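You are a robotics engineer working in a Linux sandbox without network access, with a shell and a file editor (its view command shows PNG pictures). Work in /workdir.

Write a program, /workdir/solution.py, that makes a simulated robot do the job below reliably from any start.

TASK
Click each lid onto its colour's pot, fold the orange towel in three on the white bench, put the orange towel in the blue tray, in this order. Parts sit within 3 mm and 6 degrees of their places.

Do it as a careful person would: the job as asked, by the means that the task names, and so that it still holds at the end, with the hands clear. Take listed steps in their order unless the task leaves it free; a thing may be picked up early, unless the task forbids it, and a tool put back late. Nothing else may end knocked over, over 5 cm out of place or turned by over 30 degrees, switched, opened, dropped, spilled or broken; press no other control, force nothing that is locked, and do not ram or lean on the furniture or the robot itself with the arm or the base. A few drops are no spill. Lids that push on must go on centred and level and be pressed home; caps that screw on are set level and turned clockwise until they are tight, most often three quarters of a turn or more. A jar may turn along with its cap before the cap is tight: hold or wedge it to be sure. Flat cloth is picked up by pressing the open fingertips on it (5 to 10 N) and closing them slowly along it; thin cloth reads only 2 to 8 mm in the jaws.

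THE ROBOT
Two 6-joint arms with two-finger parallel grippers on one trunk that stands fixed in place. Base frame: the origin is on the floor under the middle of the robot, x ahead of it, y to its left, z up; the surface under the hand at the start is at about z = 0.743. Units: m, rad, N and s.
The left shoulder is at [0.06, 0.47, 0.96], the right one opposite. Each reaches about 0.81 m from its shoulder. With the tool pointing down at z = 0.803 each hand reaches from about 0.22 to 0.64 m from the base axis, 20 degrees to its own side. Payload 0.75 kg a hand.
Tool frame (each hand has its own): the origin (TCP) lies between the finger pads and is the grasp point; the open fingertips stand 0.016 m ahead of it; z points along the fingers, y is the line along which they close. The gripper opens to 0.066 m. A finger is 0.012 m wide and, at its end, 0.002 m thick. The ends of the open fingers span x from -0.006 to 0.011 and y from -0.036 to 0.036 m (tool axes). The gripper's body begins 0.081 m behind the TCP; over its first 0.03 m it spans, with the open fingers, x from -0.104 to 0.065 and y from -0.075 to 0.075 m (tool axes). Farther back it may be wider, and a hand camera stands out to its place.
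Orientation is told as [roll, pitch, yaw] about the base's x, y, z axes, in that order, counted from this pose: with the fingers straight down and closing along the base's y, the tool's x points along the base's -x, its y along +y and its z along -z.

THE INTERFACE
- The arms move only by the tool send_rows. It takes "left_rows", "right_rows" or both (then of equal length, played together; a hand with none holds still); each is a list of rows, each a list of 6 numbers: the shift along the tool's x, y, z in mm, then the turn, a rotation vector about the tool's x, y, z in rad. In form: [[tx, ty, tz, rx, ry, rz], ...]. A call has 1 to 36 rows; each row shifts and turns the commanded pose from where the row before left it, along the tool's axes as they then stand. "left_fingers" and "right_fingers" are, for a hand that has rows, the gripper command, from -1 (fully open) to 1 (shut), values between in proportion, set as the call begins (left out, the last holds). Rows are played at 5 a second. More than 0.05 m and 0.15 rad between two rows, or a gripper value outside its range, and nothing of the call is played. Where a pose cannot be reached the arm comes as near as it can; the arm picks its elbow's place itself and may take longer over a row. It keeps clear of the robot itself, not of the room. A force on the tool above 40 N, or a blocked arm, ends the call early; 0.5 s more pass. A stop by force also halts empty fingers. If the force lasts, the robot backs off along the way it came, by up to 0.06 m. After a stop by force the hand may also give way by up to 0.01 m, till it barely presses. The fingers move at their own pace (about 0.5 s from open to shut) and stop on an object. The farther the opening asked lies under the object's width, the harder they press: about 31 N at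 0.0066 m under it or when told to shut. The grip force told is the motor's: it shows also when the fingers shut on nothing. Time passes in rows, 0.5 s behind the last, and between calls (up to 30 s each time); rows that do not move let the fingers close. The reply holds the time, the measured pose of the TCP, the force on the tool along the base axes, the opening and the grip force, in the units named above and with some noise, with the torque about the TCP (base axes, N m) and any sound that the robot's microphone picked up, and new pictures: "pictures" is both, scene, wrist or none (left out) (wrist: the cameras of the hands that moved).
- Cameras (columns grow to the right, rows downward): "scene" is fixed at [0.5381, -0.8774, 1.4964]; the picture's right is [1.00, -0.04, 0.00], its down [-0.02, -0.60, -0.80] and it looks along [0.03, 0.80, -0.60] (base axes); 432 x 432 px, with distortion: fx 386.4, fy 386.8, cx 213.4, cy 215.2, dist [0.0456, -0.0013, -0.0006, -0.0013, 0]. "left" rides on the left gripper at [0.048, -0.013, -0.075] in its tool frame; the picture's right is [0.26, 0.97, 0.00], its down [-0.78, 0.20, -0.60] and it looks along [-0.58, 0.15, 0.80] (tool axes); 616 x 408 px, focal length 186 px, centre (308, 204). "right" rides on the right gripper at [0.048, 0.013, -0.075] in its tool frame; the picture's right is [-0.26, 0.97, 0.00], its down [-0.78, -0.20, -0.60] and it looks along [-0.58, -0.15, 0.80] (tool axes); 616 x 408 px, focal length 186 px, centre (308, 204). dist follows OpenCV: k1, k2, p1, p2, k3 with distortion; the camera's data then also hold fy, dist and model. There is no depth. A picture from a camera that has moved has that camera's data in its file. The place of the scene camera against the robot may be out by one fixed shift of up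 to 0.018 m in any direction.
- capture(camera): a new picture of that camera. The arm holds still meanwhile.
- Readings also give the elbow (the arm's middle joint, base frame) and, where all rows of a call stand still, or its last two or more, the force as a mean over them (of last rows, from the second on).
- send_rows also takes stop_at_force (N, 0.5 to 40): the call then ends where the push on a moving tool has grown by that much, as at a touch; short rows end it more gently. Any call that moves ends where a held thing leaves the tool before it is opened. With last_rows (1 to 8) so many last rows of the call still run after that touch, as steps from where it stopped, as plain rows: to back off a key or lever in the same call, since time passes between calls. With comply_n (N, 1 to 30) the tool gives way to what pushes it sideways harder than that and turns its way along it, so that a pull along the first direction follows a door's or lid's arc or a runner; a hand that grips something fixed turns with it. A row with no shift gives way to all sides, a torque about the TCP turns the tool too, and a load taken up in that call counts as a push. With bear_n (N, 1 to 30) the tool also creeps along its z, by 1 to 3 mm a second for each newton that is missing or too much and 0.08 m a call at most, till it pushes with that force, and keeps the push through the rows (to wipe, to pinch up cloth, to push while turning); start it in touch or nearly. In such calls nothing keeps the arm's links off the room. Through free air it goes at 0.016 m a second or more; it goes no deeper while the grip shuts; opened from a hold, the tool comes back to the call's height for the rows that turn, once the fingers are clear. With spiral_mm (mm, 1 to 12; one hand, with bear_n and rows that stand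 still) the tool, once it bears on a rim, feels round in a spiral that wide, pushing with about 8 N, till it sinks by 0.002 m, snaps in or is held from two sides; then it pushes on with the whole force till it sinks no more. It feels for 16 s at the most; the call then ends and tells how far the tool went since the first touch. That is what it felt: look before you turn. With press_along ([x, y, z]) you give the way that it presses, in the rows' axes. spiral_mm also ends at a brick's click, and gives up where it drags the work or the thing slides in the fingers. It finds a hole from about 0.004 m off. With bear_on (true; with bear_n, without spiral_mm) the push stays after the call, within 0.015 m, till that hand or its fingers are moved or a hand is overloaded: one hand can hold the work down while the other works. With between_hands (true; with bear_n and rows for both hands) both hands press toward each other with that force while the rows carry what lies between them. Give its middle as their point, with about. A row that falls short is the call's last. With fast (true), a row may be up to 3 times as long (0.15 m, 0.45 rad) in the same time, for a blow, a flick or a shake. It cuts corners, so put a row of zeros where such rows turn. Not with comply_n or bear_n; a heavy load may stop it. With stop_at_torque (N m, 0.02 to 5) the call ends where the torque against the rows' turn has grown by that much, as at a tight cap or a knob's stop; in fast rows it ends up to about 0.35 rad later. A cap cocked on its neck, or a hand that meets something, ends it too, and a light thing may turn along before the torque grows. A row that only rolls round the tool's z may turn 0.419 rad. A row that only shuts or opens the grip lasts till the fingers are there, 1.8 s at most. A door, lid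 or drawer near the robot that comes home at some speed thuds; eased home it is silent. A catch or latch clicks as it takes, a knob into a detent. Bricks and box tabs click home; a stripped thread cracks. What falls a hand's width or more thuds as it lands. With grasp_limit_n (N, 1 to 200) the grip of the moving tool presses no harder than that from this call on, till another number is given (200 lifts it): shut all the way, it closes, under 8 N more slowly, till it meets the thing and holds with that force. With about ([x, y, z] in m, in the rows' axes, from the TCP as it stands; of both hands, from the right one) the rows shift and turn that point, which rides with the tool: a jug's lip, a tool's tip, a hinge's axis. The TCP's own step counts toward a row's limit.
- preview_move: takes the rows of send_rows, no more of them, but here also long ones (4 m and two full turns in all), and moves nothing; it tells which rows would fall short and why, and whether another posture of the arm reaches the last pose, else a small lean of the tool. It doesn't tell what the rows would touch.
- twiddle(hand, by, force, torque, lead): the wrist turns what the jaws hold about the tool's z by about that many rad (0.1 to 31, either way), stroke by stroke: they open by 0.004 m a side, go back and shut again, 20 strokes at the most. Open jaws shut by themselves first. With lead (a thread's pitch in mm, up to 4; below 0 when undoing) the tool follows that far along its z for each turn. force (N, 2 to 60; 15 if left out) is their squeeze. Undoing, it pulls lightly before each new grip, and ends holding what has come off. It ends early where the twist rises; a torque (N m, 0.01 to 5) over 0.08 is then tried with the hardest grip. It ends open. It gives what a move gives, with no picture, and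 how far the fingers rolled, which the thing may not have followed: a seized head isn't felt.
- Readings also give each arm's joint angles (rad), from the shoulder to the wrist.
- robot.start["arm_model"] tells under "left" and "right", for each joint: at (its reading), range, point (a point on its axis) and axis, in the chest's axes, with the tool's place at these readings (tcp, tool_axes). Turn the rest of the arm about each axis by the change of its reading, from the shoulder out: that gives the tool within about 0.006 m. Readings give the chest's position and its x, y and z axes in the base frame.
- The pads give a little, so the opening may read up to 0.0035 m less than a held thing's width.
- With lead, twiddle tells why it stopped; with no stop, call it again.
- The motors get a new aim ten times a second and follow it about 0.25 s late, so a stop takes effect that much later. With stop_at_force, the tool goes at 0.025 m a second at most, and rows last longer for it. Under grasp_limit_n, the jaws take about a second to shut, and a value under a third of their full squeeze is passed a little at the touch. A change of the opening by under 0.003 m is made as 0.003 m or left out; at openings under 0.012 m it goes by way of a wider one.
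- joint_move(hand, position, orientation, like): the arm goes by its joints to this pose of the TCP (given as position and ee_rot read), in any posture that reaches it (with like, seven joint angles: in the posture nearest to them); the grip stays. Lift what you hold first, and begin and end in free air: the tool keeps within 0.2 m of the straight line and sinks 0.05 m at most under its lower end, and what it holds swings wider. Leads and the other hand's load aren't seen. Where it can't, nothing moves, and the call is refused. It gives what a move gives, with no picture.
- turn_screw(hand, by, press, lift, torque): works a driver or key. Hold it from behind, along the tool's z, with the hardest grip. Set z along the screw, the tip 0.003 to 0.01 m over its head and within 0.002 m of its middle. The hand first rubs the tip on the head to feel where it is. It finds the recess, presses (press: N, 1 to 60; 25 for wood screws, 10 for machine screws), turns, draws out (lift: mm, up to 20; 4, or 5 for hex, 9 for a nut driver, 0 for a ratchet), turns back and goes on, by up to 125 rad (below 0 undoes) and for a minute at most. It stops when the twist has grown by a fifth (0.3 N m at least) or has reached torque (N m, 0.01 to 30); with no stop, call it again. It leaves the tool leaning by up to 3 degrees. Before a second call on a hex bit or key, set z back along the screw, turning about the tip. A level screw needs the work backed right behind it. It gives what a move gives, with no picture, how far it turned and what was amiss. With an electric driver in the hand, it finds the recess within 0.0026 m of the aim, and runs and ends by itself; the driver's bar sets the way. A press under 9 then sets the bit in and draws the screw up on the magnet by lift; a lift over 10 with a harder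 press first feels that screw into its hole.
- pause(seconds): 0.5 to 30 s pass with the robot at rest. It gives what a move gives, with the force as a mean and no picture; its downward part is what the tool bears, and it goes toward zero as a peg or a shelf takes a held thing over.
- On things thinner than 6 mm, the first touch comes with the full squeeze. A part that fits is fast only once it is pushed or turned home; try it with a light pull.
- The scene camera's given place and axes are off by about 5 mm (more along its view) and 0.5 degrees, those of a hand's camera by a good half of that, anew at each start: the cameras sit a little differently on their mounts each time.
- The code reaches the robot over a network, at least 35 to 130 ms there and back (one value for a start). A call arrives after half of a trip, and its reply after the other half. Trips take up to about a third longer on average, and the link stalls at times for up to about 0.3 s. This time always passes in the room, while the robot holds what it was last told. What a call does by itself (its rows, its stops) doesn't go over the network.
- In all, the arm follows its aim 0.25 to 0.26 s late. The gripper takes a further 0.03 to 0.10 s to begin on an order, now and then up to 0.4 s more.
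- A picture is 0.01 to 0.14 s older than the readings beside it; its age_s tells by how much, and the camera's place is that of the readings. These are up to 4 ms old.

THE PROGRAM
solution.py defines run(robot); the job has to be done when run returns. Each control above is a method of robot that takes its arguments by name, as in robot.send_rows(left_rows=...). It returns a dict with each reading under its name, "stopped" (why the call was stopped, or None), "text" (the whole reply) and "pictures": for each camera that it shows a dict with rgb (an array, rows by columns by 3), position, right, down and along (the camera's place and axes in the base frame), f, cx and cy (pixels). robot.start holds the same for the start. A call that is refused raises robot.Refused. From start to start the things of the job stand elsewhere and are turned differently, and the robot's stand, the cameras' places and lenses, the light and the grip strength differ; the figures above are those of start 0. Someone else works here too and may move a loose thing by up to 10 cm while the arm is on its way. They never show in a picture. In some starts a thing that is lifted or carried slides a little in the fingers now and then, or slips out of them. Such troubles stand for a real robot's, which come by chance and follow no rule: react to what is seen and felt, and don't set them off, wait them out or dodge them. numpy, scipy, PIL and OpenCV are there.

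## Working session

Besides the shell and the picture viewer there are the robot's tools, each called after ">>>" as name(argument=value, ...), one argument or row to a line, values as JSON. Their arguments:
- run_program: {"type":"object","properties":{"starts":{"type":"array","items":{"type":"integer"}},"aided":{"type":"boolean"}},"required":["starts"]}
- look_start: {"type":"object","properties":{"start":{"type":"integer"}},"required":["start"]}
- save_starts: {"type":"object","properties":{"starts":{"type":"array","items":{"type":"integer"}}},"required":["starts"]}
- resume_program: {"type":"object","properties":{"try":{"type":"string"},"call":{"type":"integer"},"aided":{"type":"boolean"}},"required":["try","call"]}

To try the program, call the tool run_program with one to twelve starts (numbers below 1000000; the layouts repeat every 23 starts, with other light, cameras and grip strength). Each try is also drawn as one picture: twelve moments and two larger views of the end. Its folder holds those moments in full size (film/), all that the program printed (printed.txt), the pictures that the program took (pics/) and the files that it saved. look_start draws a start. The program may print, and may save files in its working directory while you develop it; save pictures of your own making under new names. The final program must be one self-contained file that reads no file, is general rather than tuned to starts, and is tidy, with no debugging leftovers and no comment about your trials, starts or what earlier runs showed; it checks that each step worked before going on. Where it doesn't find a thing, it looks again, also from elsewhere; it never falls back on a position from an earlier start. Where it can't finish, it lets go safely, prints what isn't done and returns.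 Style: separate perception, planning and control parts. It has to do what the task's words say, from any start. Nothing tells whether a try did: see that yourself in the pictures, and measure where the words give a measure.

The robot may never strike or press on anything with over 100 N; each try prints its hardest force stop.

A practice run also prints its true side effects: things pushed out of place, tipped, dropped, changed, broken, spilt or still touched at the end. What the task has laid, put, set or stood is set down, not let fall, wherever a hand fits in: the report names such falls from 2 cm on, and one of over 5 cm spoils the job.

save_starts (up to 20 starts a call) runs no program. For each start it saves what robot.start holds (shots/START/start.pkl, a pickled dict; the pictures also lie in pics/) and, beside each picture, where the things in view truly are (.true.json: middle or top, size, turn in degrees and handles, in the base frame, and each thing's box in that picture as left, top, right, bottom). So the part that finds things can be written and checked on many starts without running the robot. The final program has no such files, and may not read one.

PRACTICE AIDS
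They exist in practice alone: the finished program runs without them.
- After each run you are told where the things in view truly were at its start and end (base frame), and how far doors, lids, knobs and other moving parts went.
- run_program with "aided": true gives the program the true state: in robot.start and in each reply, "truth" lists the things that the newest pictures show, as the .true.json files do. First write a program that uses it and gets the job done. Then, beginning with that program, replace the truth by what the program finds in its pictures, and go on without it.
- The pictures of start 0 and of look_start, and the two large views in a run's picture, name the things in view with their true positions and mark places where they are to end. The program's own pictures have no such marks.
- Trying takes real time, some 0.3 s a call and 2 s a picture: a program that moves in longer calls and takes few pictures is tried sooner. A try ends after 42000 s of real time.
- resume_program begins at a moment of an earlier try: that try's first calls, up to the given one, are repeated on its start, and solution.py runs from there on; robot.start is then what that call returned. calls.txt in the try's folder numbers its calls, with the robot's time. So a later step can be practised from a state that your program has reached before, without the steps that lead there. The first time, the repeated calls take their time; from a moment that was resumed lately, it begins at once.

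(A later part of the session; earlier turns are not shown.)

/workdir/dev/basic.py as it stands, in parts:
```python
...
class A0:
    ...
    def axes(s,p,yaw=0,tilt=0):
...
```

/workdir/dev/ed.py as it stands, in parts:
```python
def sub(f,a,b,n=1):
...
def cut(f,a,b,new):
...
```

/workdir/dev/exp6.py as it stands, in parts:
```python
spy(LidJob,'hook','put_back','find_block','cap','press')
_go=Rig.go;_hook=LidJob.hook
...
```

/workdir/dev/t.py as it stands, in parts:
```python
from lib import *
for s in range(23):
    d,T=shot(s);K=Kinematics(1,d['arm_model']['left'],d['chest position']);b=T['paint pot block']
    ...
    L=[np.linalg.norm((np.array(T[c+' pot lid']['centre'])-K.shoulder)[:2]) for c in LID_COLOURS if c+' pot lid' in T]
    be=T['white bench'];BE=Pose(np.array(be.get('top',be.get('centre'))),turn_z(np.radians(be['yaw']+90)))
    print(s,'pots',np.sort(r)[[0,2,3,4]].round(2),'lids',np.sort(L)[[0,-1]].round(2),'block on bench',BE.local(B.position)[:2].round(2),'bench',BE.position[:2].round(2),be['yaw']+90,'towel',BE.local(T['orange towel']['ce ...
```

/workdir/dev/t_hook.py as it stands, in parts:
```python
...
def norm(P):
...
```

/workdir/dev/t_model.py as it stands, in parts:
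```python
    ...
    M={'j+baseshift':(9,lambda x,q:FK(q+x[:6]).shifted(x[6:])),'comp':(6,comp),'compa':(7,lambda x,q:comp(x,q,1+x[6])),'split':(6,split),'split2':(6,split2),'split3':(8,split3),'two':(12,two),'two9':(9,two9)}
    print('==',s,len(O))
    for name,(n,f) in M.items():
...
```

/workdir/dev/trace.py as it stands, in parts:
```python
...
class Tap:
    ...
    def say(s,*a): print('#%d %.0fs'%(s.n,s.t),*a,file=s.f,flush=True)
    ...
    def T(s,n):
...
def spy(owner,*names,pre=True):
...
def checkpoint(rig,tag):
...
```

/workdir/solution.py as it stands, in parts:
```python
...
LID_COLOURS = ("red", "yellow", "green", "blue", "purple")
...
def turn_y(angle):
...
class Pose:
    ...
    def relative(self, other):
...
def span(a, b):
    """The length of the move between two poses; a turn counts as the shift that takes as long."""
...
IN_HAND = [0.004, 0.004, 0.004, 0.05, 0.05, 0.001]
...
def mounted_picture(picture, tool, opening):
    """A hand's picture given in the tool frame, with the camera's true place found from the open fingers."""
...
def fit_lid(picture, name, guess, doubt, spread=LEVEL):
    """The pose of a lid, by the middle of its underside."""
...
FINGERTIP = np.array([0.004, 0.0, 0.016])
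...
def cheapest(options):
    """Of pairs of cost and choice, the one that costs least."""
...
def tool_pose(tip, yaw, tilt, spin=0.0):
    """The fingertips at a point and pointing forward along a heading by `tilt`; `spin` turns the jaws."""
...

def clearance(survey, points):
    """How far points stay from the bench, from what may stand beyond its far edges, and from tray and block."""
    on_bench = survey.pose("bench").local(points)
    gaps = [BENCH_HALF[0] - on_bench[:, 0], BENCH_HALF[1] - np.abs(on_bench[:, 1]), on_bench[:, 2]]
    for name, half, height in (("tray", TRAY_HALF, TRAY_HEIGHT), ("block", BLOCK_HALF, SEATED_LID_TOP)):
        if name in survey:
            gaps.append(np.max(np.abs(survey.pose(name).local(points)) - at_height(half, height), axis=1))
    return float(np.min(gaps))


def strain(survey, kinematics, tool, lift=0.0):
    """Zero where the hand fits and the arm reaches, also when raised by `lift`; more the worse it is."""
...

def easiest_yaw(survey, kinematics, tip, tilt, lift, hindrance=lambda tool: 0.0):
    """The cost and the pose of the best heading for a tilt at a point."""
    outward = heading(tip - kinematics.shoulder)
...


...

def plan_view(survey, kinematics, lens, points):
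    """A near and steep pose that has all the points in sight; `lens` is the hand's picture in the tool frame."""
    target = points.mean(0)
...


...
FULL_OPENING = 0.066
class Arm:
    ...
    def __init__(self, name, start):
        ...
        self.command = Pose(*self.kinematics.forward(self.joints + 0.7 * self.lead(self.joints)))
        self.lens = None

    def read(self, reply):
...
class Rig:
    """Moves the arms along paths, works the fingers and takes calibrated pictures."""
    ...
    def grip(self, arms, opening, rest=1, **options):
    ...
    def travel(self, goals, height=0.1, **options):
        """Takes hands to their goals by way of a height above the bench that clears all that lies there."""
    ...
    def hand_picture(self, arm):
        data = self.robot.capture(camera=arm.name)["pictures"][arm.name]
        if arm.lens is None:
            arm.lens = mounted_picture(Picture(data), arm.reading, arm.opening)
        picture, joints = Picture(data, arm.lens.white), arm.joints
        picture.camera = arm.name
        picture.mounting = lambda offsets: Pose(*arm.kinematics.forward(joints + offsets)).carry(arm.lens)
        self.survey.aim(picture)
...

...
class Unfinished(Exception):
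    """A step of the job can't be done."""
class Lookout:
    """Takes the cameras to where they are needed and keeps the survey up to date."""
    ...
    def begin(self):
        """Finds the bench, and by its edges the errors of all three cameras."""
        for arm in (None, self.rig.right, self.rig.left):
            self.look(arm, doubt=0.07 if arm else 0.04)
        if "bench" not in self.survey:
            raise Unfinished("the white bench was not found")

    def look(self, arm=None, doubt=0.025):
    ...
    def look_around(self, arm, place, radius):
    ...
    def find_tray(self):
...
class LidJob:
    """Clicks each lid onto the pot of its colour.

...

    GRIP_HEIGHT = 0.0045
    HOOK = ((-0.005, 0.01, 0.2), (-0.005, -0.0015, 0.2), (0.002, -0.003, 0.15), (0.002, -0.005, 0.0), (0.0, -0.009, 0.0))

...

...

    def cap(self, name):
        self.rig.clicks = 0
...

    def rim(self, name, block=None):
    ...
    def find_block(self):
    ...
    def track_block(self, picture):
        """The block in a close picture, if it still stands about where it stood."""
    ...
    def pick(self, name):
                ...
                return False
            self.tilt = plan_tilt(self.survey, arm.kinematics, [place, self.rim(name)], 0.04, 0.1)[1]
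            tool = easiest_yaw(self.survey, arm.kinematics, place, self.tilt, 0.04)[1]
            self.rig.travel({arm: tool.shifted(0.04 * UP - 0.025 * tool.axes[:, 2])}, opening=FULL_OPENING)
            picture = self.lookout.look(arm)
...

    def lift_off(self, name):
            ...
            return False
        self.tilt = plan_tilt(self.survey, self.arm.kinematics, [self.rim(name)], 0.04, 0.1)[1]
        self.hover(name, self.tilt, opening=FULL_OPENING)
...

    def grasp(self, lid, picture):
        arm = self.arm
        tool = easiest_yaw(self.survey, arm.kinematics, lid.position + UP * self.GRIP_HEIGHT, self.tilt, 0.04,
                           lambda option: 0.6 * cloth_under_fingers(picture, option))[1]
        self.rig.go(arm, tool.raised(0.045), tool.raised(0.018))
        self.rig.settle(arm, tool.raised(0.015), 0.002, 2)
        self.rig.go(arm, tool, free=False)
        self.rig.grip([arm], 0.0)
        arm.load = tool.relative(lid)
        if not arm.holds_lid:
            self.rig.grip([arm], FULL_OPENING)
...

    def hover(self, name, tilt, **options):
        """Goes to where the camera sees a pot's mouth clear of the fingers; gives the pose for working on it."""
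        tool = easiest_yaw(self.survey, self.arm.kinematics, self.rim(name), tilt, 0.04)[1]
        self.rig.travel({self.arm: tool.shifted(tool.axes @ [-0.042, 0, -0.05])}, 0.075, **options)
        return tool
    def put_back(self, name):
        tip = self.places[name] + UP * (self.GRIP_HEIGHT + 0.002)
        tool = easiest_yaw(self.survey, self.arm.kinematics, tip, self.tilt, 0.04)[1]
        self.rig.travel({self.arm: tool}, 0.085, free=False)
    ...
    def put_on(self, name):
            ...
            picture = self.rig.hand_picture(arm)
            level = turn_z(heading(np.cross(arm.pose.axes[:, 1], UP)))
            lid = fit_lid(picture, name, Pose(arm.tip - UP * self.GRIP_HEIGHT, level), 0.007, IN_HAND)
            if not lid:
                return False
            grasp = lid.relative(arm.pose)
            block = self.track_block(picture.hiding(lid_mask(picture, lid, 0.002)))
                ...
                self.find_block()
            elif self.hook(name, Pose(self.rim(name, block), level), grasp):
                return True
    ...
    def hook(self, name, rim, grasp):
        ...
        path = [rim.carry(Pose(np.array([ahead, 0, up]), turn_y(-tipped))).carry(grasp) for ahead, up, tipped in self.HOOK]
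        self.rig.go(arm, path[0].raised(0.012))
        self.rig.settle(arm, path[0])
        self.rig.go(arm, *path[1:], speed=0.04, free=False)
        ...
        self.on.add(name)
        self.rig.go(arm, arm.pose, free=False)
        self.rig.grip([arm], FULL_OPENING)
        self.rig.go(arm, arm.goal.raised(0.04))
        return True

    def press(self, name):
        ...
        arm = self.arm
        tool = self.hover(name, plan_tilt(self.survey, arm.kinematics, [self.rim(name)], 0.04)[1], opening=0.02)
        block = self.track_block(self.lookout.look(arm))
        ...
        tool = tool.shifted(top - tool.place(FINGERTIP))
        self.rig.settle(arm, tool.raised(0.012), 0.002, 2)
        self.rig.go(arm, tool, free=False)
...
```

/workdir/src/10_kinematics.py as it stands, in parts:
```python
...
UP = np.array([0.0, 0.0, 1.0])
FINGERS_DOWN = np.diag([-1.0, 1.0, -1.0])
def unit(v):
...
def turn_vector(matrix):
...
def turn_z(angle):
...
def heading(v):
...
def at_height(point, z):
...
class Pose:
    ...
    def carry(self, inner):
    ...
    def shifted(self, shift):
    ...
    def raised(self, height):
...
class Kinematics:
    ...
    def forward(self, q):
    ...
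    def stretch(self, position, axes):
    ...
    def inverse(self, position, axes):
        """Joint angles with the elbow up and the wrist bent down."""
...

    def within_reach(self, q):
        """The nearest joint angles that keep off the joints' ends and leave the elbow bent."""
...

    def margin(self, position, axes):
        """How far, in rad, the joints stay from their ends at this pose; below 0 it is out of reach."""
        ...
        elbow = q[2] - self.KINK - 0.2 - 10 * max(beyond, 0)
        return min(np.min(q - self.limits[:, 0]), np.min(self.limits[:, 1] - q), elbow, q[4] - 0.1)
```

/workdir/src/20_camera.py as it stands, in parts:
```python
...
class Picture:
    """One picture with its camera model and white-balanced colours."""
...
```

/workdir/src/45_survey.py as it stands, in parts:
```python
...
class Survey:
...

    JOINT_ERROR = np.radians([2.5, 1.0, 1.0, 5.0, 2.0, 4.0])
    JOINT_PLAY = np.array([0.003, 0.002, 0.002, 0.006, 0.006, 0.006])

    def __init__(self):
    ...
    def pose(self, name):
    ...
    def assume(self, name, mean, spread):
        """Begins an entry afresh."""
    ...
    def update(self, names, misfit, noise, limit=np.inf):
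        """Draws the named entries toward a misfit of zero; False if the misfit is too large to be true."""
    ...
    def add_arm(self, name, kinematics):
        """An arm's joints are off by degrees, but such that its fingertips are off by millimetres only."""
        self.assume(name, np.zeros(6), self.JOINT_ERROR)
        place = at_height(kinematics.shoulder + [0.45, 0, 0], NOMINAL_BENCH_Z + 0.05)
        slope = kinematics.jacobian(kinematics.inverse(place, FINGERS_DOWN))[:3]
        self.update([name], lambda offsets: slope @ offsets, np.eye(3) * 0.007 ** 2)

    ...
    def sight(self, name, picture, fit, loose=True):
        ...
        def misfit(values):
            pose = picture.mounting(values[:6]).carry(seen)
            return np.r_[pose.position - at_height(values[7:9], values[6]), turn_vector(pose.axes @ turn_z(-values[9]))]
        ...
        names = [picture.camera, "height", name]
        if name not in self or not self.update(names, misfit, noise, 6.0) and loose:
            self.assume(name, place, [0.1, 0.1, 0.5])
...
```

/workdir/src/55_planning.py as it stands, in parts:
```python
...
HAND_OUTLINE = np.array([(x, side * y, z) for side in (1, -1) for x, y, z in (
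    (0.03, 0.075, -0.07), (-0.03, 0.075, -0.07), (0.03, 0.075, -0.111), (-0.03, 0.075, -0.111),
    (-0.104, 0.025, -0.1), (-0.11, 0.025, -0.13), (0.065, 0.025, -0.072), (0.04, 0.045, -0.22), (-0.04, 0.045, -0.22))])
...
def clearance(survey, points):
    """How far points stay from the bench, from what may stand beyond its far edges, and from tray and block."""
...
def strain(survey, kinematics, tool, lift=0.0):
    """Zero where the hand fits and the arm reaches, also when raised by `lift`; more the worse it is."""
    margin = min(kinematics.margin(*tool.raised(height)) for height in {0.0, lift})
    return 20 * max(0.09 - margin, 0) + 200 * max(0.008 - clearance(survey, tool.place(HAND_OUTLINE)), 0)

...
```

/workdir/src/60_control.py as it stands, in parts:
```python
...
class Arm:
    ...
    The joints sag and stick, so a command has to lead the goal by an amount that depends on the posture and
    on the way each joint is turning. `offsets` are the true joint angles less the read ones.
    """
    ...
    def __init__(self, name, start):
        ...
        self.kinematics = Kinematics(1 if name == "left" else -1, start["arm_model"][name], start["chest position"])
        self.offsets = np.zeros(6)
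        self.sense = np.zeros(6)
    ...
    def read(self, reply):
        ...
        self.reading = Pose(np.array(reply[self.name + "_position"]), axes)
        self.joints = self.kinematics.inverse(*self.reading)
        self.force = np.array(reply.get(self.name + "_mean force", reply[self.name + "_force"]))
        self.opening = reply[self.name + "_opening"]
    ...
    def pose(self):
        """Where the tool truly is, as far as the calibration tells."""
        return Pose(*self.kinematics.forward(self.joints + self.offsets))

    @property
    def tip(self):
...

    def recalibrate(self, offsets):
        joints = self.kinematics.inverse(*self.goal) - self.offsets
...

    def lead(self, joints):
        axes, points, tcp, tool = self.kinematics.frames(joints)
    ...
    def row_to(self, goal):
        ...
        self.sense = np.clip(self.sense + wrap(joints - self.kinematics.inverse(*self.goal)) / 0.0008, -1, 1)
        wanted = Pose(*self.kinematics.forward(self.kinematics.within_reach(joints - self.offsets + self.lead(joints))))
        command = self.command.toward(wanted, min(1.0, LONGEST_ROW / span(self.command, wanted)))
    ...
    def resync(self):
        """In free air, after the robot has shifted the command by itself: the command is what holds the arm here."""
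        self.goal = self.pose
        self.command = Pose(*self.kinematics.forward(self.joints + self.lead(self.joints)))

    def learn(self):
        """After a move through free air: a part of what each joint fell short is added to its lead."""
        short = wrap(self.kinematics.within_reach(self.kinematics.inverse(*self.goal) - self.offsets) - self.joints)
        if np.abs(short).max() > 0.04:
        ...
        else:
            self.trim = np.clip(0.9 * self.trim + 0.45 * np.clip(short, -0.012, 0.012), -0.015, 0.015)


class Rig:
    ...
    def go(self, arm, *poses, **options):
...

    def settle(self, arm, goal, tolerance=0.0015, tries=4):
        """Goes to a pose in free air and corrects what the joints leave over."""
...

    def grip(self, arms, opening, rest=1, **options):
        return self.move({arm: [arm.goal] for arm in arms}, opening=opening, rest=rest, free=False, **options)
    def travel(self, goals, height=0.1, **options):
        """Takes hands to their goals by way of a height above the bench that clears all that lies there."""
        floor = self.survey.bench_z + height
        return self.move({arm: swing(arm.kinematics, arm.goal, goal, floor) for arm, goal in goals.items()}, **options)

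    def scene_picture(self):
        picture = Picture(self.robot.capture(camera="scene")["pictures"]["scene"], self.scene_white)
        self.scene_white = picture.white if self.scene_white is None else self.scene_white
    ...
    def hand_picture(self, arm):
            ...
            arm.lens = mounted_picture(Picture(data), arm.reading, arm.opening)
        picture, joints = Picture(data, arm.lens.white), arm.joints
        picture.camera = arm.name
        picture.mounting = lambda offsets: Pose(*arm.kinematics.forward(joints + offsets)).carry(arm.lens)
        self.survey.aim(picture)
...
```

```bash
cd /workdir/dev; sed -i "s/be=T\['white bench'\];/be=T.get('white bench',dict(top=[.6,0,.74],yaw=-90));/; s/range(23)/range(7,23)/" t.py; python t.py
```

```text
7 pots [0.63 0.7  0.74 0.77] lids [0.37 0.58] block on bench [0.12 0.22] bench [0.6 0. ] 0 towel [-0.04 -0.04]
8 pots [0.54 0.61 0.64 0.69] lids [0.28 0.46] block on bench [0.05 0.22] bench [0.58 0.05] -2.0 towel [-0.06  0.02]
9 pots [0.48 0.54 0.58 0.61] lids [0.29 0.56] block on bench [-0.02  0.38] bench [ 0.57 -0.03] -6.0 towel [-0.08 -0.05]
10 pots [0.51 0.58 0.61 0.66] lids [0.26 0.42] block on bench [0.03 0.24] bench [0.57 0.04] -2.0 towel [-0.11 -0.06]
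11 pots [0.51 0.59 0.6  0.66] lids [0.33 0.58] block on bench [0.02 0.44] bench [ 0.57 -0.01] -7.0 towel [-0.07 -0.05]
12 pots [0.47 0.54 0.58 0.61] lids [0.36 0.64] block on bench [-0.11  0.41] bench [ 0.66 -0.02] -5.0 towel [-0.06 -0.06]
13 pots [0.5  0.55 0.61 0.61] lids [0.33 0.44] block on bench [0.01 0.45] bench [0.6 0. ] 0 towel [-0.04  0.09]
14 pots [0.48 0.56 0.58 0.64] lids [0.27 0.51] block on bench [0.05 0.37] bench [0.56 0.06] 0.0 towel [-0.12 -0.02]
15 pots [0.54 0.6  0.65 0.66] lids [0.35 0.62] block on bench [0.03 0.38] bench [0.59 0.07] -6.0 towel [-0.12 -0.04]
16 pots [0.56 0.62 0.67 0.68] lids [0.32 0.46] block on bench [0.07 0.26] bench [0.58 0.08] -2.0 towel [-0.15 -0.04]
17 pots [0.51 0.57 0.61 0.64] lids [0.26 0.52] block on bench [0.02 0.38] bench [0.58 0.08] -5.0 towel [-0.11 -0.04]
18 pots [0.56 0.61 0.67 0.67] lids [0.34 0.67] block on bench [0.07 0.47] bench [0.6 0. ] 0 towel [-0.03  0.03]
19 pots [0.59 0.65 0.7  0.72] lids [0.32 0.53] block on bench [0.08 0.35] bench [0.6  0.09] -5.0 towel [-0.07 -0.01]
20 pots [0.54 0.59 0.65 0.65] lids [0.24 0.53] block on bench [0.07 0.33] bench [0.57 0.06] -1.0 towel [-0.16 -0.06]
21 pots [0.35 0.43 0.45 0.5 ] lids [0.27 0.62] block on bench [-0.13  0.34] bench [0.58 0.  ] -3.0 towel [-0.1   0.02]
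22 pots [0.47 0.55 0.57 0.63] lids [0.24 0.49] block on bench [-0.01  0.39] bench [0.55 0.37] 2.0 towel [-0.05 -0.06]
```

```bash
cd /workdir/dev; python - <<'E'
s=open('t_model.py').read()
a=s.index("    M={");b=s.index("    print('==',s")
s=s[:a]+'''    M={'j+baseshift':(9,lambda x,q:FK(q+x[:6]).shifted(x[6:])),'j+radial':(9,lambda x,q:FK(q+x[:6]).shifted(turn_z(-q[0])@x[6:])),
    'shift first':(9,lambda x,q:FK(K.inverse(*FK(q).shifted(x[6:]))+x[:6]))}
'''+s[b:]
open('t_model.py','w').write(s)
E
python t_model.py
```

```text
== 5 34
    j+baseshift [0.29 0.33 0.31 0.47 0.36 0.19] [-16.   1.   7.  60.  49. -52.  12.   4.   3.]
       j+radial [0.19 0.92 0.37 0.35 0.37 0.18] [-19.  -1.   6.  63.  51. -55.  12.   4.   2.]
    shift first [0.24 0.2  0.34 0.39 0.34 0.17] [-18.   0.   5.  60.  52. -51.  12.   3.   2.]
== 15 31
    j+baseshift [0.4  0.33 0.38 0.45 0.45 0.19] [  7.   6.  -3.  -8. -36.  50.  -8.   3.   4.]
       j+radial [0.36 1.01 0.35 0.46 0.44 0.2 ] [ -1.   6.  -0.  -8. -38.  49.  -7.  -2.   5.]
    shift first [0.4  0.3  0.38 0.44 0.46 0.18] [  8.   6.  -4.  -8. -35.  50.  -8.   3.   4.]
== 2 40
    j+baseshift [0.36 0.37 0.3  0.51 0.33 0.21] [ 21.   4.   3. -58. -13. -15.  -0.  -1.   3.]
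       j+radial [0.3  0.39 0.31 0.48 0.33 0.2 ] [ 20.   3.   4. -59. -13. -16.   0.  -2.   3.]
    shift first [0.35 0.35 0.3  0.5  0.33 0.21] [ 22.   4.   3. -58. -14. -15.  -0.  -1.   3.]
```

```bash
cd /workdir/dev; cat ed.py
python - <<'E'
from ed import *
sub('10','''    def within_reach(self, q):''','''    def true_pose(self, reading, errors):
        """Where the tool is when it is read at a pose; `errors` are an angle for each joint and one shift."""
        return Pose(*self.forward(self.inverse(*reading.shifted(errors[6:])) + errors[:6]))

    def reading_at(self, q, errors):
        return Pose(*self.forward(q - errors[:6])).shifted(-errors[6:])

    def within_reach(self, q):''')
cut('10','    def margin(self','        return min(np.min(q','@@')
s=open('../src/10_kinematics.py').read();s=s[:s.index('@@')]+'''    def effort(self, tool):
        """Zero at an easy pose; it grows toward a joint's end, a straight elbow or a straight wrist."""
        q = self.inverse(*tool)
        beyond = self.stretch(*tool) - np.hypot(self.UPPER_ARM, self.ELBOW_OFFSET) - self.FOREARM
        bend = q[2] - self.KINK - 10 * max(beyond, 0)
        margin = min(np.min(q - self.limits[:, 0]), np.min(self.limits[:, 1] - q), bend - 0.2, q[4] - 0.15)
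        return 20 * max(0.1 - margin, 0) + 2 * max(0.6 - bend, 0) + max(0.45 - q[4], 0)


''';open('../src/10_kinematics.py','w').write(s)
sub('45','''    JOINT_ERROR = np.radians([2.5, 1.0, 1.0, 5.0, 2.0, 4.0])
    JOINT_PLAY = np.array([0.003, 0.002, 0.002, 0.006, 0.006, 0.006])
''','''    ARM_ERROR = [0.025, 0.008, 0.008, 0.07, 0.05, 0.06, 0.012, 0.007, 0.006]
''')
sub('45','''        self.assume(name, np.zeros(6), self.JOINT_ERROR)''','''        self.assume(name, np.zeros(9), self.ARM_ERROR)''')
sub('45','''        self.update([name], lambda offsets: slope @ offsets, np.eye(3) * 0.007 ** 2)''','''        self.update([name], lambda errors: slope @ errors[:6] + errors[6:], np.eye(3) * 0.005 ** 2)''')
cut('45','            pose = picture.mounting(values[:6])','        if name not in self or not','''            pose = picture.mounting(values[4:]).carry(seen)
            return np.r_[pose.position - at_height(values, values[3]), turn_vector(pose.axes @ turn_z(-values[2]))]

        place = np.r_[fit.position[:2], heading(fit.axes[:, 0])]
        noise = 4 * fit.covariance + np.diag(np.square([0.0012] * 3 + [0.005] * 3))
        names = [name, "height", picture.camera]
''')
sub('55','''    margin = min(kinematics.margin(*tool.raised(height)) for height in {0.0, lift})
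    return 20 * max(0.09 - margin, 0) + 200 * max(0.008 - clearance(survey, tool.place(HAND_OUTLINE)), 0)''','''    effort = max(kinematics.effort(tool.raised(height)) for height in {0.0, lift})
    return effort + 200 * max(0.008 - clearance(survey, tool.place(HAND_OUTLINE)), 0)''')
sub('60','''on the way each joint is turning. `offsets` are the true joint angles less the read ones.''','''on the way each joint is turning. `errors` tell how the true pose differs from the read one.''')
sub('60','self.offsets = np.zeros(6)','self.errors = np.zeros(9)')
sub('60','''        self.joints = self.kinematics.inverse(*self.reading)
''','''        self.wrist_flipped = reply[self.name + "_joint angles"][5] < 0
''')
sub('60','''        return Pose(*self.kinematics.forward(self.joints + self.offsets))
''','''        return self.kinematics.true_pose(self.reading, self.errors)

    @property
    def joints(self):
        return self.kinematics.inverse(*self.pose)
''')
cut('60','    def recalibrate','    def lead','''    def recalibrate(self, errors):
        reading = self.kinematics.reading_at(self.kinematics.inverse(*self.goal), self.errors)
        self.goal, self.errors = self.kinematics.true_pose(reading, errors), errors

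''')
sub('60','''        wanted = Pose(*self.kinematics.forward(self.kinematics.within_reach(joints - self.offsets + self.lead(joints))))''','''        wanted = self.kinematics.reading_at(self.kinematics.within_reach(joints + self.lead(joints)), self.errors)''')
sub('60','''        self.command = Pose(*self.kinematics.forward(self.joints + self.lead(self.joints)))''','''        self.command = self.kinematics.reading_at(self.joints + self.lead(self.joints), self.errors)''')
sub('60','''self.kinematics.inverse(*self.goal) - self.offsets) - self.joints)''','''self.kinematics.inverse(*self.goal)) - self.joints)''')
sub('60','''            self.trim = np.clip(0.9 * self.trim + 0.45 * np.clip(short, -0.012, 0.012), -0.015, 0.015)
''','''            self.trim = np.clip(0.9 * self.trim + 0.45 * np.clip(short, -0.012, 0.012), -0.015, 0.015)
            self.sense = np.clip(self.sense + short * (self.STICK_UNDER_LOAD == 0) / 0.005, -1, 1)
''')
cut('60','    def settle','    def grip','''    def settle(self, arm, goal, tolerance=0.001):
        """Comes down on a pose in free air by ever shorter steps, till the hand is in line with it."""
        sideways = unit(np.cross(UP, goal.position - arm.kinematics.shoulder))
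        for height in (0.014, 0.005, 0.002, 0.001, 0.0, 0.0):
            self.go(arm, goal.raised(height))
            if height < 0.003 and abs((arm.pose.position - goal.position) @ sideways) < tolerance:
                break

''')
sub('60','''        floor = self.survey.bench_z + height
        return''','''        floor = self.survey.bench_z + height
        for arm in goals:
            if arm.wrist_flipped:
                self.unflip(arm)
        return''')
sub('60','''    def scene_picture(self):''','''    def unflip(self, arm):
        """Brings a wrist that has gone through its straight posture back to the usual one."""
        self.go(arm, arm.pose.raised(max(self.survey.bench_z + 0.18 - arm.tip[2], 0)))
        tool = parking_pose(self.survey, arm.kinematics)
        try:
            arm.read(self.robot.joint_move(
                hand=arm.name, position=tool.position.tolist(), like=np.insert(arm.kinematics.inverse(*tool), 2, 0).tolist(),
                orientation=Rotation.from_matrix(tool.axes @ FINGERS_DOWN).as_euler("xyz").tolist()))
        except self.robot.Refused:
            return
        arm.resync()

    def scene_picture(self):''')
sub('60','''        picture, joints = Picture(data, arm.lens.white), arm.joints''','''        picture, reading = Picture(data, arm.lens.white), arm.reading''')
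sub('60','''lambda offsets: Pose(*arm.kinematics.forward(joints + offsets)).carry(arm.lens)''','''lambda errors: arm.kinematics.true_pose(reading, errors).carry(arm.lens)''')
E
sed -n 60,80p ../src/45_survey.py; cat ../src/57_cloth_planning.py ../src/75_hands.py exp8.py
```

```text
def sub(f,a,b,n=1):
    f='/workdir/src/'+f if not f.startswith('/') else f
    import glob; f=glob.glob(f+'*')[0]
    s=open(f).read(); assert s.count(a)>=1 and (n==0 or s.count(a)==n),(f,a[:60],s.count(a)); open(f,'w').write(s.replace(a,b))
def cut(f,a,b,new):
    "replace from marker a up to (not including) marker b"
    import glob; f=glob.glob('/workdir/src/'+f+'*')[0]
    s=open(f).read(); i=s.index(a); j=s.index(b,i+1) if b else len(s); open(f,'w').write(s[:i]+new+s[j:])
    def aim(self, picture):
        picture.position, picture.axes = picture.mounting(self[picture.camera])

    def sight(self, name, picture, fit, loose=True):
        """Takes in a thing's fitted pose. A loose thing that is not where it was has been moved."""
        seen = Pose(picture.position, picture.axes).relative(fit)

        def misfit(values):
            pose = picture.mounting(values[4:]).carry(seen)
            return np.r_[pose.position - at_height(values, values[3]), turn_vector(pose.axes @ turn_z(-values[2]))]

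        place = np.r_[fit.position[:2], heading(fit.axes[:, 0])]
        noise = 4 * fit.covariance + np.diag(np.square([0.0012] * 3 + [0.005] * 3))
        names = [name, "height", picture.camera]
        if name not in self or not self.update(names, misfit, noise, 6.0) and loose:
            self.assume(name, place, [0.1, 0.1, 0.5])
            self.update(names, misfit, noise, 6.0)
        self.aim(picture)
        fit.position, fit.axes = Pose(picture.position, picture.axes).carry(seen)


# ======================================================================================
# Planning: moves with pinched cloth
# ======================================================================================

@dataclass
class Pull:
    """One hand's part in a move: where it pinches, along which heading the jaws close, and where it goes.

    Each row of `way` holds x, y, the height above the bench and how far the hand has turned.
    """
    point: np.ndarray
    line: float
    way: np.ndarray


def least_leaning(survey, kinematics, poses):
    """Of poses that lean more and more, the first without strain, else the least strained; with its cost."""
    options = []
    for lean, tool in poses:
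        burden = strain(survey, kinematics, tool)
        options.append((burden + 0.15 * lean, tool))
        if burden == 0:
            break
    return cheapest(options)


def pull_options(survey, kinematics, pull):
    """The ways in which one arm can make a pull: for each, its cost and its poses from the pinch on."""
    start = at_height(pull.point, survey.bench_z)
    options = []
    for skew, flip in itertools.product(np.radians([0, 20, -20, 40, -40, 65, -65, 90]), (-1, 1)):
        yaw = pull.line + skew + flip * np.pi / 2
        off = abs(wrap(yaw - heading(start - kinematics.shoulder)))
        if off > 2.2:
            continue
        cost, tool = least_leaning(survey, kinematics,
                                   ((tilt, tool_pose(start, yaw, tilt)) for tilt in np.radians(np.arange(0, 49, 6))))
        if cost > 3:
            continue
        poses = [tool]
        for x, y, height, turned in pull.way:
            tip = np.array([x, y, survey.bench_z + height])
            outward = heading(tip - kinematics.shoulder)
            burden, tool = least_leaning(survey, kinematics,
                                         ((tilt, tool_pose(tip, outward, tilt, yaw + turned - outward))
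                                          for tilt in np.radians(np.arange(0, 81, 8))))
            cost += burden
            poses.append(tool)
        options.append((cost + 0.8 * skew ** 2 + 0.1 * off, poses))
    return options


def crowding(one, other):
    """Zero where two hands keep clear of each other; more the nearer they come."""
    gap = np.linalg.norm(one.place(HAND_OUTLINE)[:, None] - other.place(HAND_OUTLINE), axis=-1).min()
    return 60 * max(0.06 - gap, 0) + 60 * max(0.12 - distance(one.position, other.position), 0)


def plan_pulls(survey, arms, pulls):
    """The cost and each arm's poses for one pull, or for two made together."""
    plans = []
    for chosen in itertools.permutations(arms, len(pulls)):
        for options in itertools.product(*[pull_options(survey, arm.kinematics, pull) for arm, pull in zip(chosen, pulls)]):
            costs, paths = zip(*options)
            crowd = sum(map(crowding, *paths)) if len(paths) == 2 else 0.0
            plans.append((sum(costs) + crowd, dict(zip(chosen, paths))))
    return cheapest(plans)


def laying_pulls(points, lines, spread, end, forward, length, drag=0.05):
    """Lifts cloth by two points till it hangs, then draws it out flat so that they end on either side of `end`."""
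    side = across(forward) * np.sign(across(forward) @ (points[1] - points[0]) + 1e-9)
    turned = wrap(heading(side) - heading(points[1] - points[0]))
    pulls = []
    for point, line, sign in zip(points, lines, (-1, 1)):
        last = end + sign * side * spread / 2
        first = last - forward * (length + drag + 0.02)
        way = [(*point, 0.09, 0), (*(point + first) / 2, 0.8 * length, turned * 0.7), (*first, length + 0.06, turned),
               (*(first + forward * 0.03), length - 0.01, turned),
               (*(last - forward * (drag + 0.03)), 0.05, turned), (*last, 0.012, turned)]
        pulls.append(Pull(point, line, np.array(way)))
    return pulls


def folding_pull(point, line, end, height):
    """Carries a point over in an arc, low enough not to drag the rest of the cloth along."""
    radius = distance(point, end) / 2
    way = [(*(point + share * (end - point)), rise * radius, 0) for share, rise in ((0.1, 0.45), (0.5, 0.85), (0.85, 0.5))]
    return Pull(point, line, np.array(way + [(*end, height, 0)]))


# ======================================================================================
# Control: pinching and carrying cloth
# ======================================================================================

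class ClothHands:
    """Pinches cloth off the bench, carries it and lets go of it, with one hand or with both."""

    def __init__(self, rig):
        self.rig = rig

    def pinch(self, tools, width, force=9.0):
        rig = self.rig
        if not rig.travel({arm: tool.raised(0.02) for arm, tool in tools.items()}, opening=width):
            return False
        for arm in tools:
            arm.push = -UP * force
        rig.move({arm: [tool.raised(0.002)] for arm, tool in tools.items()}, free=False)
        rig.grip(tools, 0.0)
        for arm in tools:
            arm.push = np.zeros(3)
        rig.move({arm: [tool.raised(0.02)] for arm, tool in tools.items()})
        return all(arm.holds_cloth for arm in tools)

    def carry(self, paths, speed=0.15):
        return self.rig.move(paths, speed=speed, free=False) and all(arm.holds_cloth for arm in paths)

    def let_go(self, arms, away=np.zeros(2)):
        self.rig.grip(arms, 0.03, rest=0)
        self.rig.move({arm: [arm.goal.shifted(at_height(away, 0.01)), arm.goal.shifted(at_height(away, 0.08))]
                       for arm in arms})


spy(LidJob,'hook','put_back','find_block','lift_off');spy(ClothHands,'carry',pre=False)
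_mv=Rig.move
def mv(s,paths,**k):
    r=_mv(s,paths,**k)
    if any(a.push.any() for a in paths): TAP.say('   ',*['%s z %.1f F %s op %.4f'%(a.name[0],(a.tip[2]-s.survey.bench_z)*1000,a.force.round(),a.opening) for a in paths])
    return r
def run(robot):
    robot=Tap(robot); rig=Rig(robot); lo=Lookout(rig); lo.begin(); lo.find_tray(); j=LidJob(lo)
    try: j.run()
    except Unfinished as e: print(e)
    Rig.move=mv
    L,R=rig.arms;S=rig.survey;H=ClothHands(rig);say=robot.say
    B=S.pose('bench');u=B.axes[:2,0];v=B.axes[:2,1]
    tr=B.local(S.pose('tray').position);ymid=max(tr[1]+.105+.18,min(B.local([.45,0,0])[1],B.local(S.pose('block').position)[1]-.12-.17))
    mid=B.place([-.35+.22,ymid,0]);V={}
    def see(tag,c=mid):
        rig.travel({a:plan_view(S,a.kinematics,c+[0,.13*a.kinematics.side,0],.38) if a is R or c is mid else a.goal for a in rig.arms},opening=.066)
        V['v']=[TopView(lo.look(a),S.bench_z+.003) for a in (L,R)];lo.look();robot.capture(camera='right')
        t=robot.T('orange towel');C=np.array(t['own_corners']);say('SEE',tag,t['lies_open'],round(t['top_z']-S.bench_z,3),(C-[0,0,S.bench_z]).round(3).tolist(),[round(distance(C[i],C[i-1]),3) for i in range(4)])
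        robot.pause(seconds=.5);checkpoint(rig,tag)
        return C[:,:2]
    def local(p):
        pts=np.concatenate([w.grid[(np.linalg.norm(w.grid-p,axis=-1)<.035)&has_hue(w.colour,'orange')&w.seen] for w in V['v']])
        return (unit(pts.mean(0)-p) if len(pts) else u),len(pts)/2/(np.pi*17.5**2)
    def pinch(paths,w,force):
        ok=H.pinch({a:p[0] for a,p in paths.items()},w,force);say('PINCH',ok,w,force,[(a.name[0],a.opening,round(np.degrees(np.arccos(-p[0].axes[2,2])))) for a,p in paths.items()]);return ok
    def do(plan,w=.035,away=np.zeros(2),force=9,peek=None):
        cost,paths=plan;say('cost',cost)
        if cost>12: return
        for t in range(2):
            if pinch(paths,w,force+7*t):
                if peek:
                    H.carry({a:p[1:peek] for a,p in paths.items()});rig.scene_picture();rig.hand_picture(L)
                H.carry({a:p[peek or 1:] for a,p in paths.items()})
                for a in paths: rig.hand_picture(a)
                H.let_go(paths,away);return
            rig.grip(paths,w)
        H.let_go(paths)
    for k in range(4):
        C=see('lay%d'%k);d=[distance(C[i],C[i-1]) for i in range(4)]
        if k==3 or min(d[0],d[2])>.365 and min(d[1],d[3])>.275: break
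        a,b=(3,2) if k==0 else min(((0,1),(3,2)),key=lambda e:sum(abs(local(C[i])[1]-.25) for i in e))
        say('edge',a,b,[round(local(c)[1],2) for c in C])
        pts=np.array([C[i]+local(C[i])[0]*.02 for i in(a,b)]);ln=[heading(local(C[i])[0]) for i in(a,b)]
        opts=[(plan_pulls(S,rig.arms,laying_pulls(pts,ln,.25 if k else .22,B.place([-.35+x,ymid,0])[:2],f,.365,dr)),f) for f,x,dr in((u,.395,.02),(-u,.04,.05))]
        say([o[0][0] for o in opts]);plan,f=min(opts,key=lambda o:o[0][0]);say('dir',f)
        do(plan,away=f*.02,peek=4)
    o=np.argsort(C@u);near,far=C[o[:2]],C[o[2:]];near=near[np.argsort(near@v)];far=far[np.argsort(far@v)]
    if START%3==0:
        rng=np.random.default_rng(START)
        for k in range(8):
            if k: 
                robot.capture(camera='scene');C=np.array(robot.T('orange towel')['own_corners'])[:,:2];o=np.argsort(C@u);near,far=C[o[:2]],C[o[2:]];near=near[np.argsort(near@v)];far=far[np.argsort(far@v)]
            A,f=((near,u),(far,-u))[k%2];w=rng.choice([.02,.035,.05]);F=rng.choice([3,9,16]);ins=rng.choice([.005,.015,.03]);dg=rng.choice([0,1]);say('TEST',k%2,w,F,ins,dg)
            cost,paths=plan_pulls(S,rig.arms,[Pull(p+f*ins+v*sg*max(ins,.015),heading(f+v*sg*dg),np.zeros((0,4))) for p,sg in zip(A,(1,-1))])
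            if cost>6: continue
            pinch(paths,w,F)
            for a in paths: rig.hand_picture(a)
            rig.move({a:[p[0].shifted(at_height(-f*.006+v*.004*a.kinematics.side,.012))] for a,p in paths.items()});H.let_go(paths,-f*.02)
        return
    for k,(A,Z) in enumerate(((far,near),(near,far))):
        f=unit(Z.mean(0)-A.mean(0));e=unit(A[1]-A[0]);Ln=distance(Z.mean(0),A.mean(0));pulls=[]
        for p,sg in zip(A,(1,-1)):
            q=p+f*.012+e*sg*.018;pulls.append(folding_pull(q,heading(f+e*sg*(START%2)),q+f*(Ln*2/3-.024-.012*(1-k)),.015+.005*k))
        do(plan_pulls(S,rig.arms,pulls),away=f*.02);C=see('fold%d'%k)
    m=(near.mean(0)+far.mean(0))/2;e=across(unit(far.mean(0)-near.mean(0)));p=m-e*.11
    T=S.pose('tray');sg=1 if START%4<2 else -1;w=lambda x,h,t:(*T.place([x*sg,0,0])[:2],h,t*sg)
    do(plan_pulls(S,[R],[Pull(p,heading(e)+(START%3-1)*np.pi/2,np.array([(*p,.07,0),(*(p+e*.03),.32,-.3),w(.15,.33,-1.57),w(.12,.25,-1.57),w(-.07,.06,-1.57),w(-.115,.025,-1.57)]))]),.055,-u*.01*sg,12,peek=3)
    see('tray',T.position+[0,.13,0])
```

```bash
cd /workdir/dev; python - <<'E'
from ed import *
sub('60','''        self.lens = None
''','''        self.lens = mounted_picture(Picture(start["pictures"][name]), self.reading, self.opening)
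''')
sub('60','''        data = self.robot.capture(camera=arm.name)["pictures"][arm.name]
        if arm.lens is None:
            arm.lens = mounted_picture(Picture(data), arm.reading, arm.opening)
        picture, reading = Picture(data, arm.lens.white), arm.reading
        picture.camera = arm.name
''','''        picture = Picture(self.robot.capture(camera=arm.name)["pictures"][arm.name], arm.lens.white)
        picture.camera, reading = arm.name, arm.reading
''')
sub('65','''        for arm in (None, self.rig.right, self.rig.left):
            self.look(arm, doubt=0.07 if arm else 0.04)
''','''        self.look(doubt=0.04)
        self.rig.park(*self.rig.arms)
        for arm in self.rig.arms:
            self.look(arm, doubt=0.07)
''')
sub('60','''    def unflip(self''','''    def park(self, *arms):
        poses = {arm: parking_pose(self.survey, arm.kinematics) for arm in arms}
        away = {arm: pose for arm, pose in poses.items() if span(arm.goal, pose) > 0.04}
        if away:
            self.travel(away)

    def unflip(self''')
sub('55','''def clearance(''','''def parking_pose(survey, kinematics):
    return tool_pose(at_height(kinematics.shoulder + [0.28, 0, 0], survey.bench_z + 0.22), 0.0, 0.0)


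def clearance(''')
cut('55','def easiest_yaw','def plan_view','''def easiest_yaw(survey, kinematics, tip, tilt, tipped=0.0, hindrance=lambda tool: 0.0):
    """The cost and the pose of the best heading for a tilt at a point, where the hand may tip farther."""
    def cost(off):
        tools = [tool_pose(tip, outward + off, tilt + more) for more in sorted({0.0, tipped})]
        return max(strain(survey, kinematics, tool, 0.03) for tool in tools) + 0.3 * abs(off) + hindrance(tools[0]), tools[0]
    outward = heading(tip - kinematics.shoulder)
    return cheapest(map(cost, np.radians(np.arange(-90, 91, 15))))


def plan_tilt(survey, kinematics, tips, tipped=0.0):
    """The one tilt that suits the arm best at all the points; at the last the hand may tip farther."""
    def cost(tilt):
        return abs(tilt - 0.07) + sum(easiest_yaw(survey, kinematics, tip, tilt, tipped * (tip is tips[-1]))[0]
                                      for tip in tips)
    return min(np.radians(np.arange(0, 53, 4)), key=cost)


''')
cut('70','    GRIP_HEIGHT','    def cap(','''    GRIP_HEIGHT, TIPPED, EASY_REACH = 0.0045, 0.2, 0.675
    HOOK = ((-0.007, 0.011, TIPPED), (-0.007, -0.0015, TIPPED), (0.0015, -0.003, 0.15), (0.0015, -0.005, 0.0),
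            (0.0, -0.009, 0.0))

    def __init__(self, lookout):
        self.lookout, self.rig, self.survey, self.arm = lookout, lookout.rig, lookout.survey, lookout.rig.left
        self.pots, self.places = {}, {}
        self.on, self.clicked = set(), set()
        self.tilt, self.drawn = 0.0, np.zeros(3)

    def run(self):
        self.find_block()
        for _ in range(4):
            for name in sorted(set(LID_COLOURS) - self.clicked, key=lambda name: np.linalg.norm(self.reach_to(name))):
                self.draw_near(name)
                self.cap(name)
        if np.linalg.norm(self.drawn) > 0.025:
            self.slide_block(-self.drawn)
        loose = [name for name in LID_COLOURS if name not in self.clicked]
        if loose:
            raise Unfinished("these lids are not clicked on: " + ", ".join(loose))

    def reach_to(self, name):
        return at_height(self.rim(name) - self.arm.kinematics.shoulder, 0)

    def draw_near(self, name):
        reach = self.reach_to(name)
        if np.linalg.norm(reach) > self.EASY_REACH:
            self.slide_block(unit(reach) * (self.EASY_REACH - 0.015) - reach)

    def slide_block(self, shift):
        """Slides the block along the bench by its nearest pot."""
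        arm, name = self.arm, min(LID_COLOURS, key=lambda name: np.linalg.norm(self.reach_to(name)))
        for _ in range(3):
            tilt = plan_tilt(self.survey, arm.kinematics, [self.rim(name), self.rim(name) + shift])
            tool = self.hover(name, tilt, opening=FULL_OPENING)
            block = self.track_block(self.lookout.look(arm))
            if block:
                tool = tool.shifted(self.rim(name, block) - UP * 0.01 - tool.place(FINGERTIP))
                self.rig.settle(arm, tool.raised(0.02), 0.002)
                self.rig.go(arm, tool, free=False)
                self.rig.grip([arm], 0.0)
                self.rig.go(arm, tool.shifted(shift), speed=0.06, free=False)
                self.drawn = self.drawn + at_height(arm.pose.position - tool.position, 0)
                self.release()
            self.find_block()
            if block:
                return

    def release(self):
        self.rig.go(self.arm, self.arm.pose, free=False)
        self.rig.grip([self.arm], FULL_OPENING)
        self.rig.go(self.arm, self.arm.goal.raised(0.04))

''')
sub('70','''        self.rig.go(arm, arm.pose, free=False)
        self.rig.grip([arm], FULL_OPENING)
        self.rig.go(arm, arm.goal.raised(0.04))
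        return True''','''        self.release()
        return True''')
sub('70','[place, self.rim(name)], 0.04, 0.1)[1]','[place, self.rim(name)], self.TIPPED)')
sub('70','place, self.tilt, 0.04)[1]','place, self.tilt)[1]')
sub('70','[self.rim(name)], 0.04, 0.1)[1]','[self.rim(name)], self.TIPPED)')
sub('70','''self.tilt, 0.04,
                           lambda''','''self.tilt,
                           hindrance=lambda''')
sub('70','''        self.rig.go(arm, tool.raised(0.045), tool.raised(0.018))
        self.rig.settle(arm, tool.raised(0.015), 0.002, 2)''','''        self.rig.travel({arm: tool.raised(0.045)}, 0.05)
        self.rig.settle(arm, tool.raised(0.014), 0.002)''')
sub('70','''        tool = easiest_yaw(self.survey, self.arm.kinematics, self.rim(name), tilt, 0.04)[1]
        self.rig.travel({self.arm: tool.shifted(tool.axes @ [-0.042, 0, -0.05])}, 0.075, **options)''','''        tool = easiest_yaw(self.survey, self.arm.kinematics, self.rim(name), tilt, self.TIPPED)[1]
        axes = tool.axes @ turn_y(-self.TIPPED)
        self.rig.travel({self.arm: Pose(tool.position + axes @ [-0.042, 0, -0.05], axes)}, 0.075, **options)''')
sub('70','tip, self.tilt, 0.04)[1]','tip, self.tilt)[1]')
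sub('70','''            lid = fit_lid(picture, name, Pose(arm.tip - UP * self.GRIP_HEIGHT, level), 0.007, IN_HAND)
            if not lid:
                return False
''','''            lid = fit_lid(picture, name, arm.pose.carry(arm.load), 0.007, IN_HAND)
            if not lid or lid.axes[2, 2] < np.cos(2.2 * self.TIPPED):
                return False
''')
sub('70','''        arm.load = tool.relative(lid)
''','''        arm.load = tool.relative(Pose(lid.position, level_axes(tool)))
''')
sub('70','''            level = turn_z(heading(np.cross(arm.pose.axes[:, 1], UP)))
''','')
sub('70','Pose(self.rim(name, block), level), grasp','Pose(self.rim(name, block), level_axes(arm.pose)), grasp')
sub('55','''def parking_pose''','''def level_axes(tool):
    """Level axes that head the way the tool does."""
    return turn_z(heading(np.cross(tool.axes[:, 1], UP)))


def parking_pose''')
sub('70','''        self.rig.go(arm, path[0].raised(0.012))
''','')
sub('70','[self.rim(name)], 0.04)[1], opening','[self.rim(name)]), opening')
sub('70','tool.raised(0.012), 0.002, 2)','tool.raised(0.012), 0.002)')
s=open('exp6.py').read()
s=s.replace("'cap','press')","'cap','press','slide_block');spy(Rig,'unflip')")
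s=s[:s.index('def run')]+'''def run(robot):
    robot=Tap(robot); rig=Rig(robot); lo=Lookout(rig); lo.begin(); lo.find_tray(); j=LidJob(lo)
    try: j.run()
    except Unfinished as e: print(e)
    L,R=rig.arms;S=rig.survey;robot.capture(camera='scene');c=robot.T('orange towel')['centre']
    rig.park(L,R);lo.look();lo.look_around(L,c,.17);rig.park(L);lo.look_around(R,c,.17);robot.say('SEE heap');rig.park(R);checkpoint(rig,'lids');robot.say(L.errors*1000,R.errors*1000,S.bench_z)
'''
open('exp6.py','w').write(s)
E
cd ..; cat src/*.py dev/trace.py dev/exp6.py > solution.py; grep -n "margin(" solution.py; python -c "import solution"
```

```text
(no output)
```

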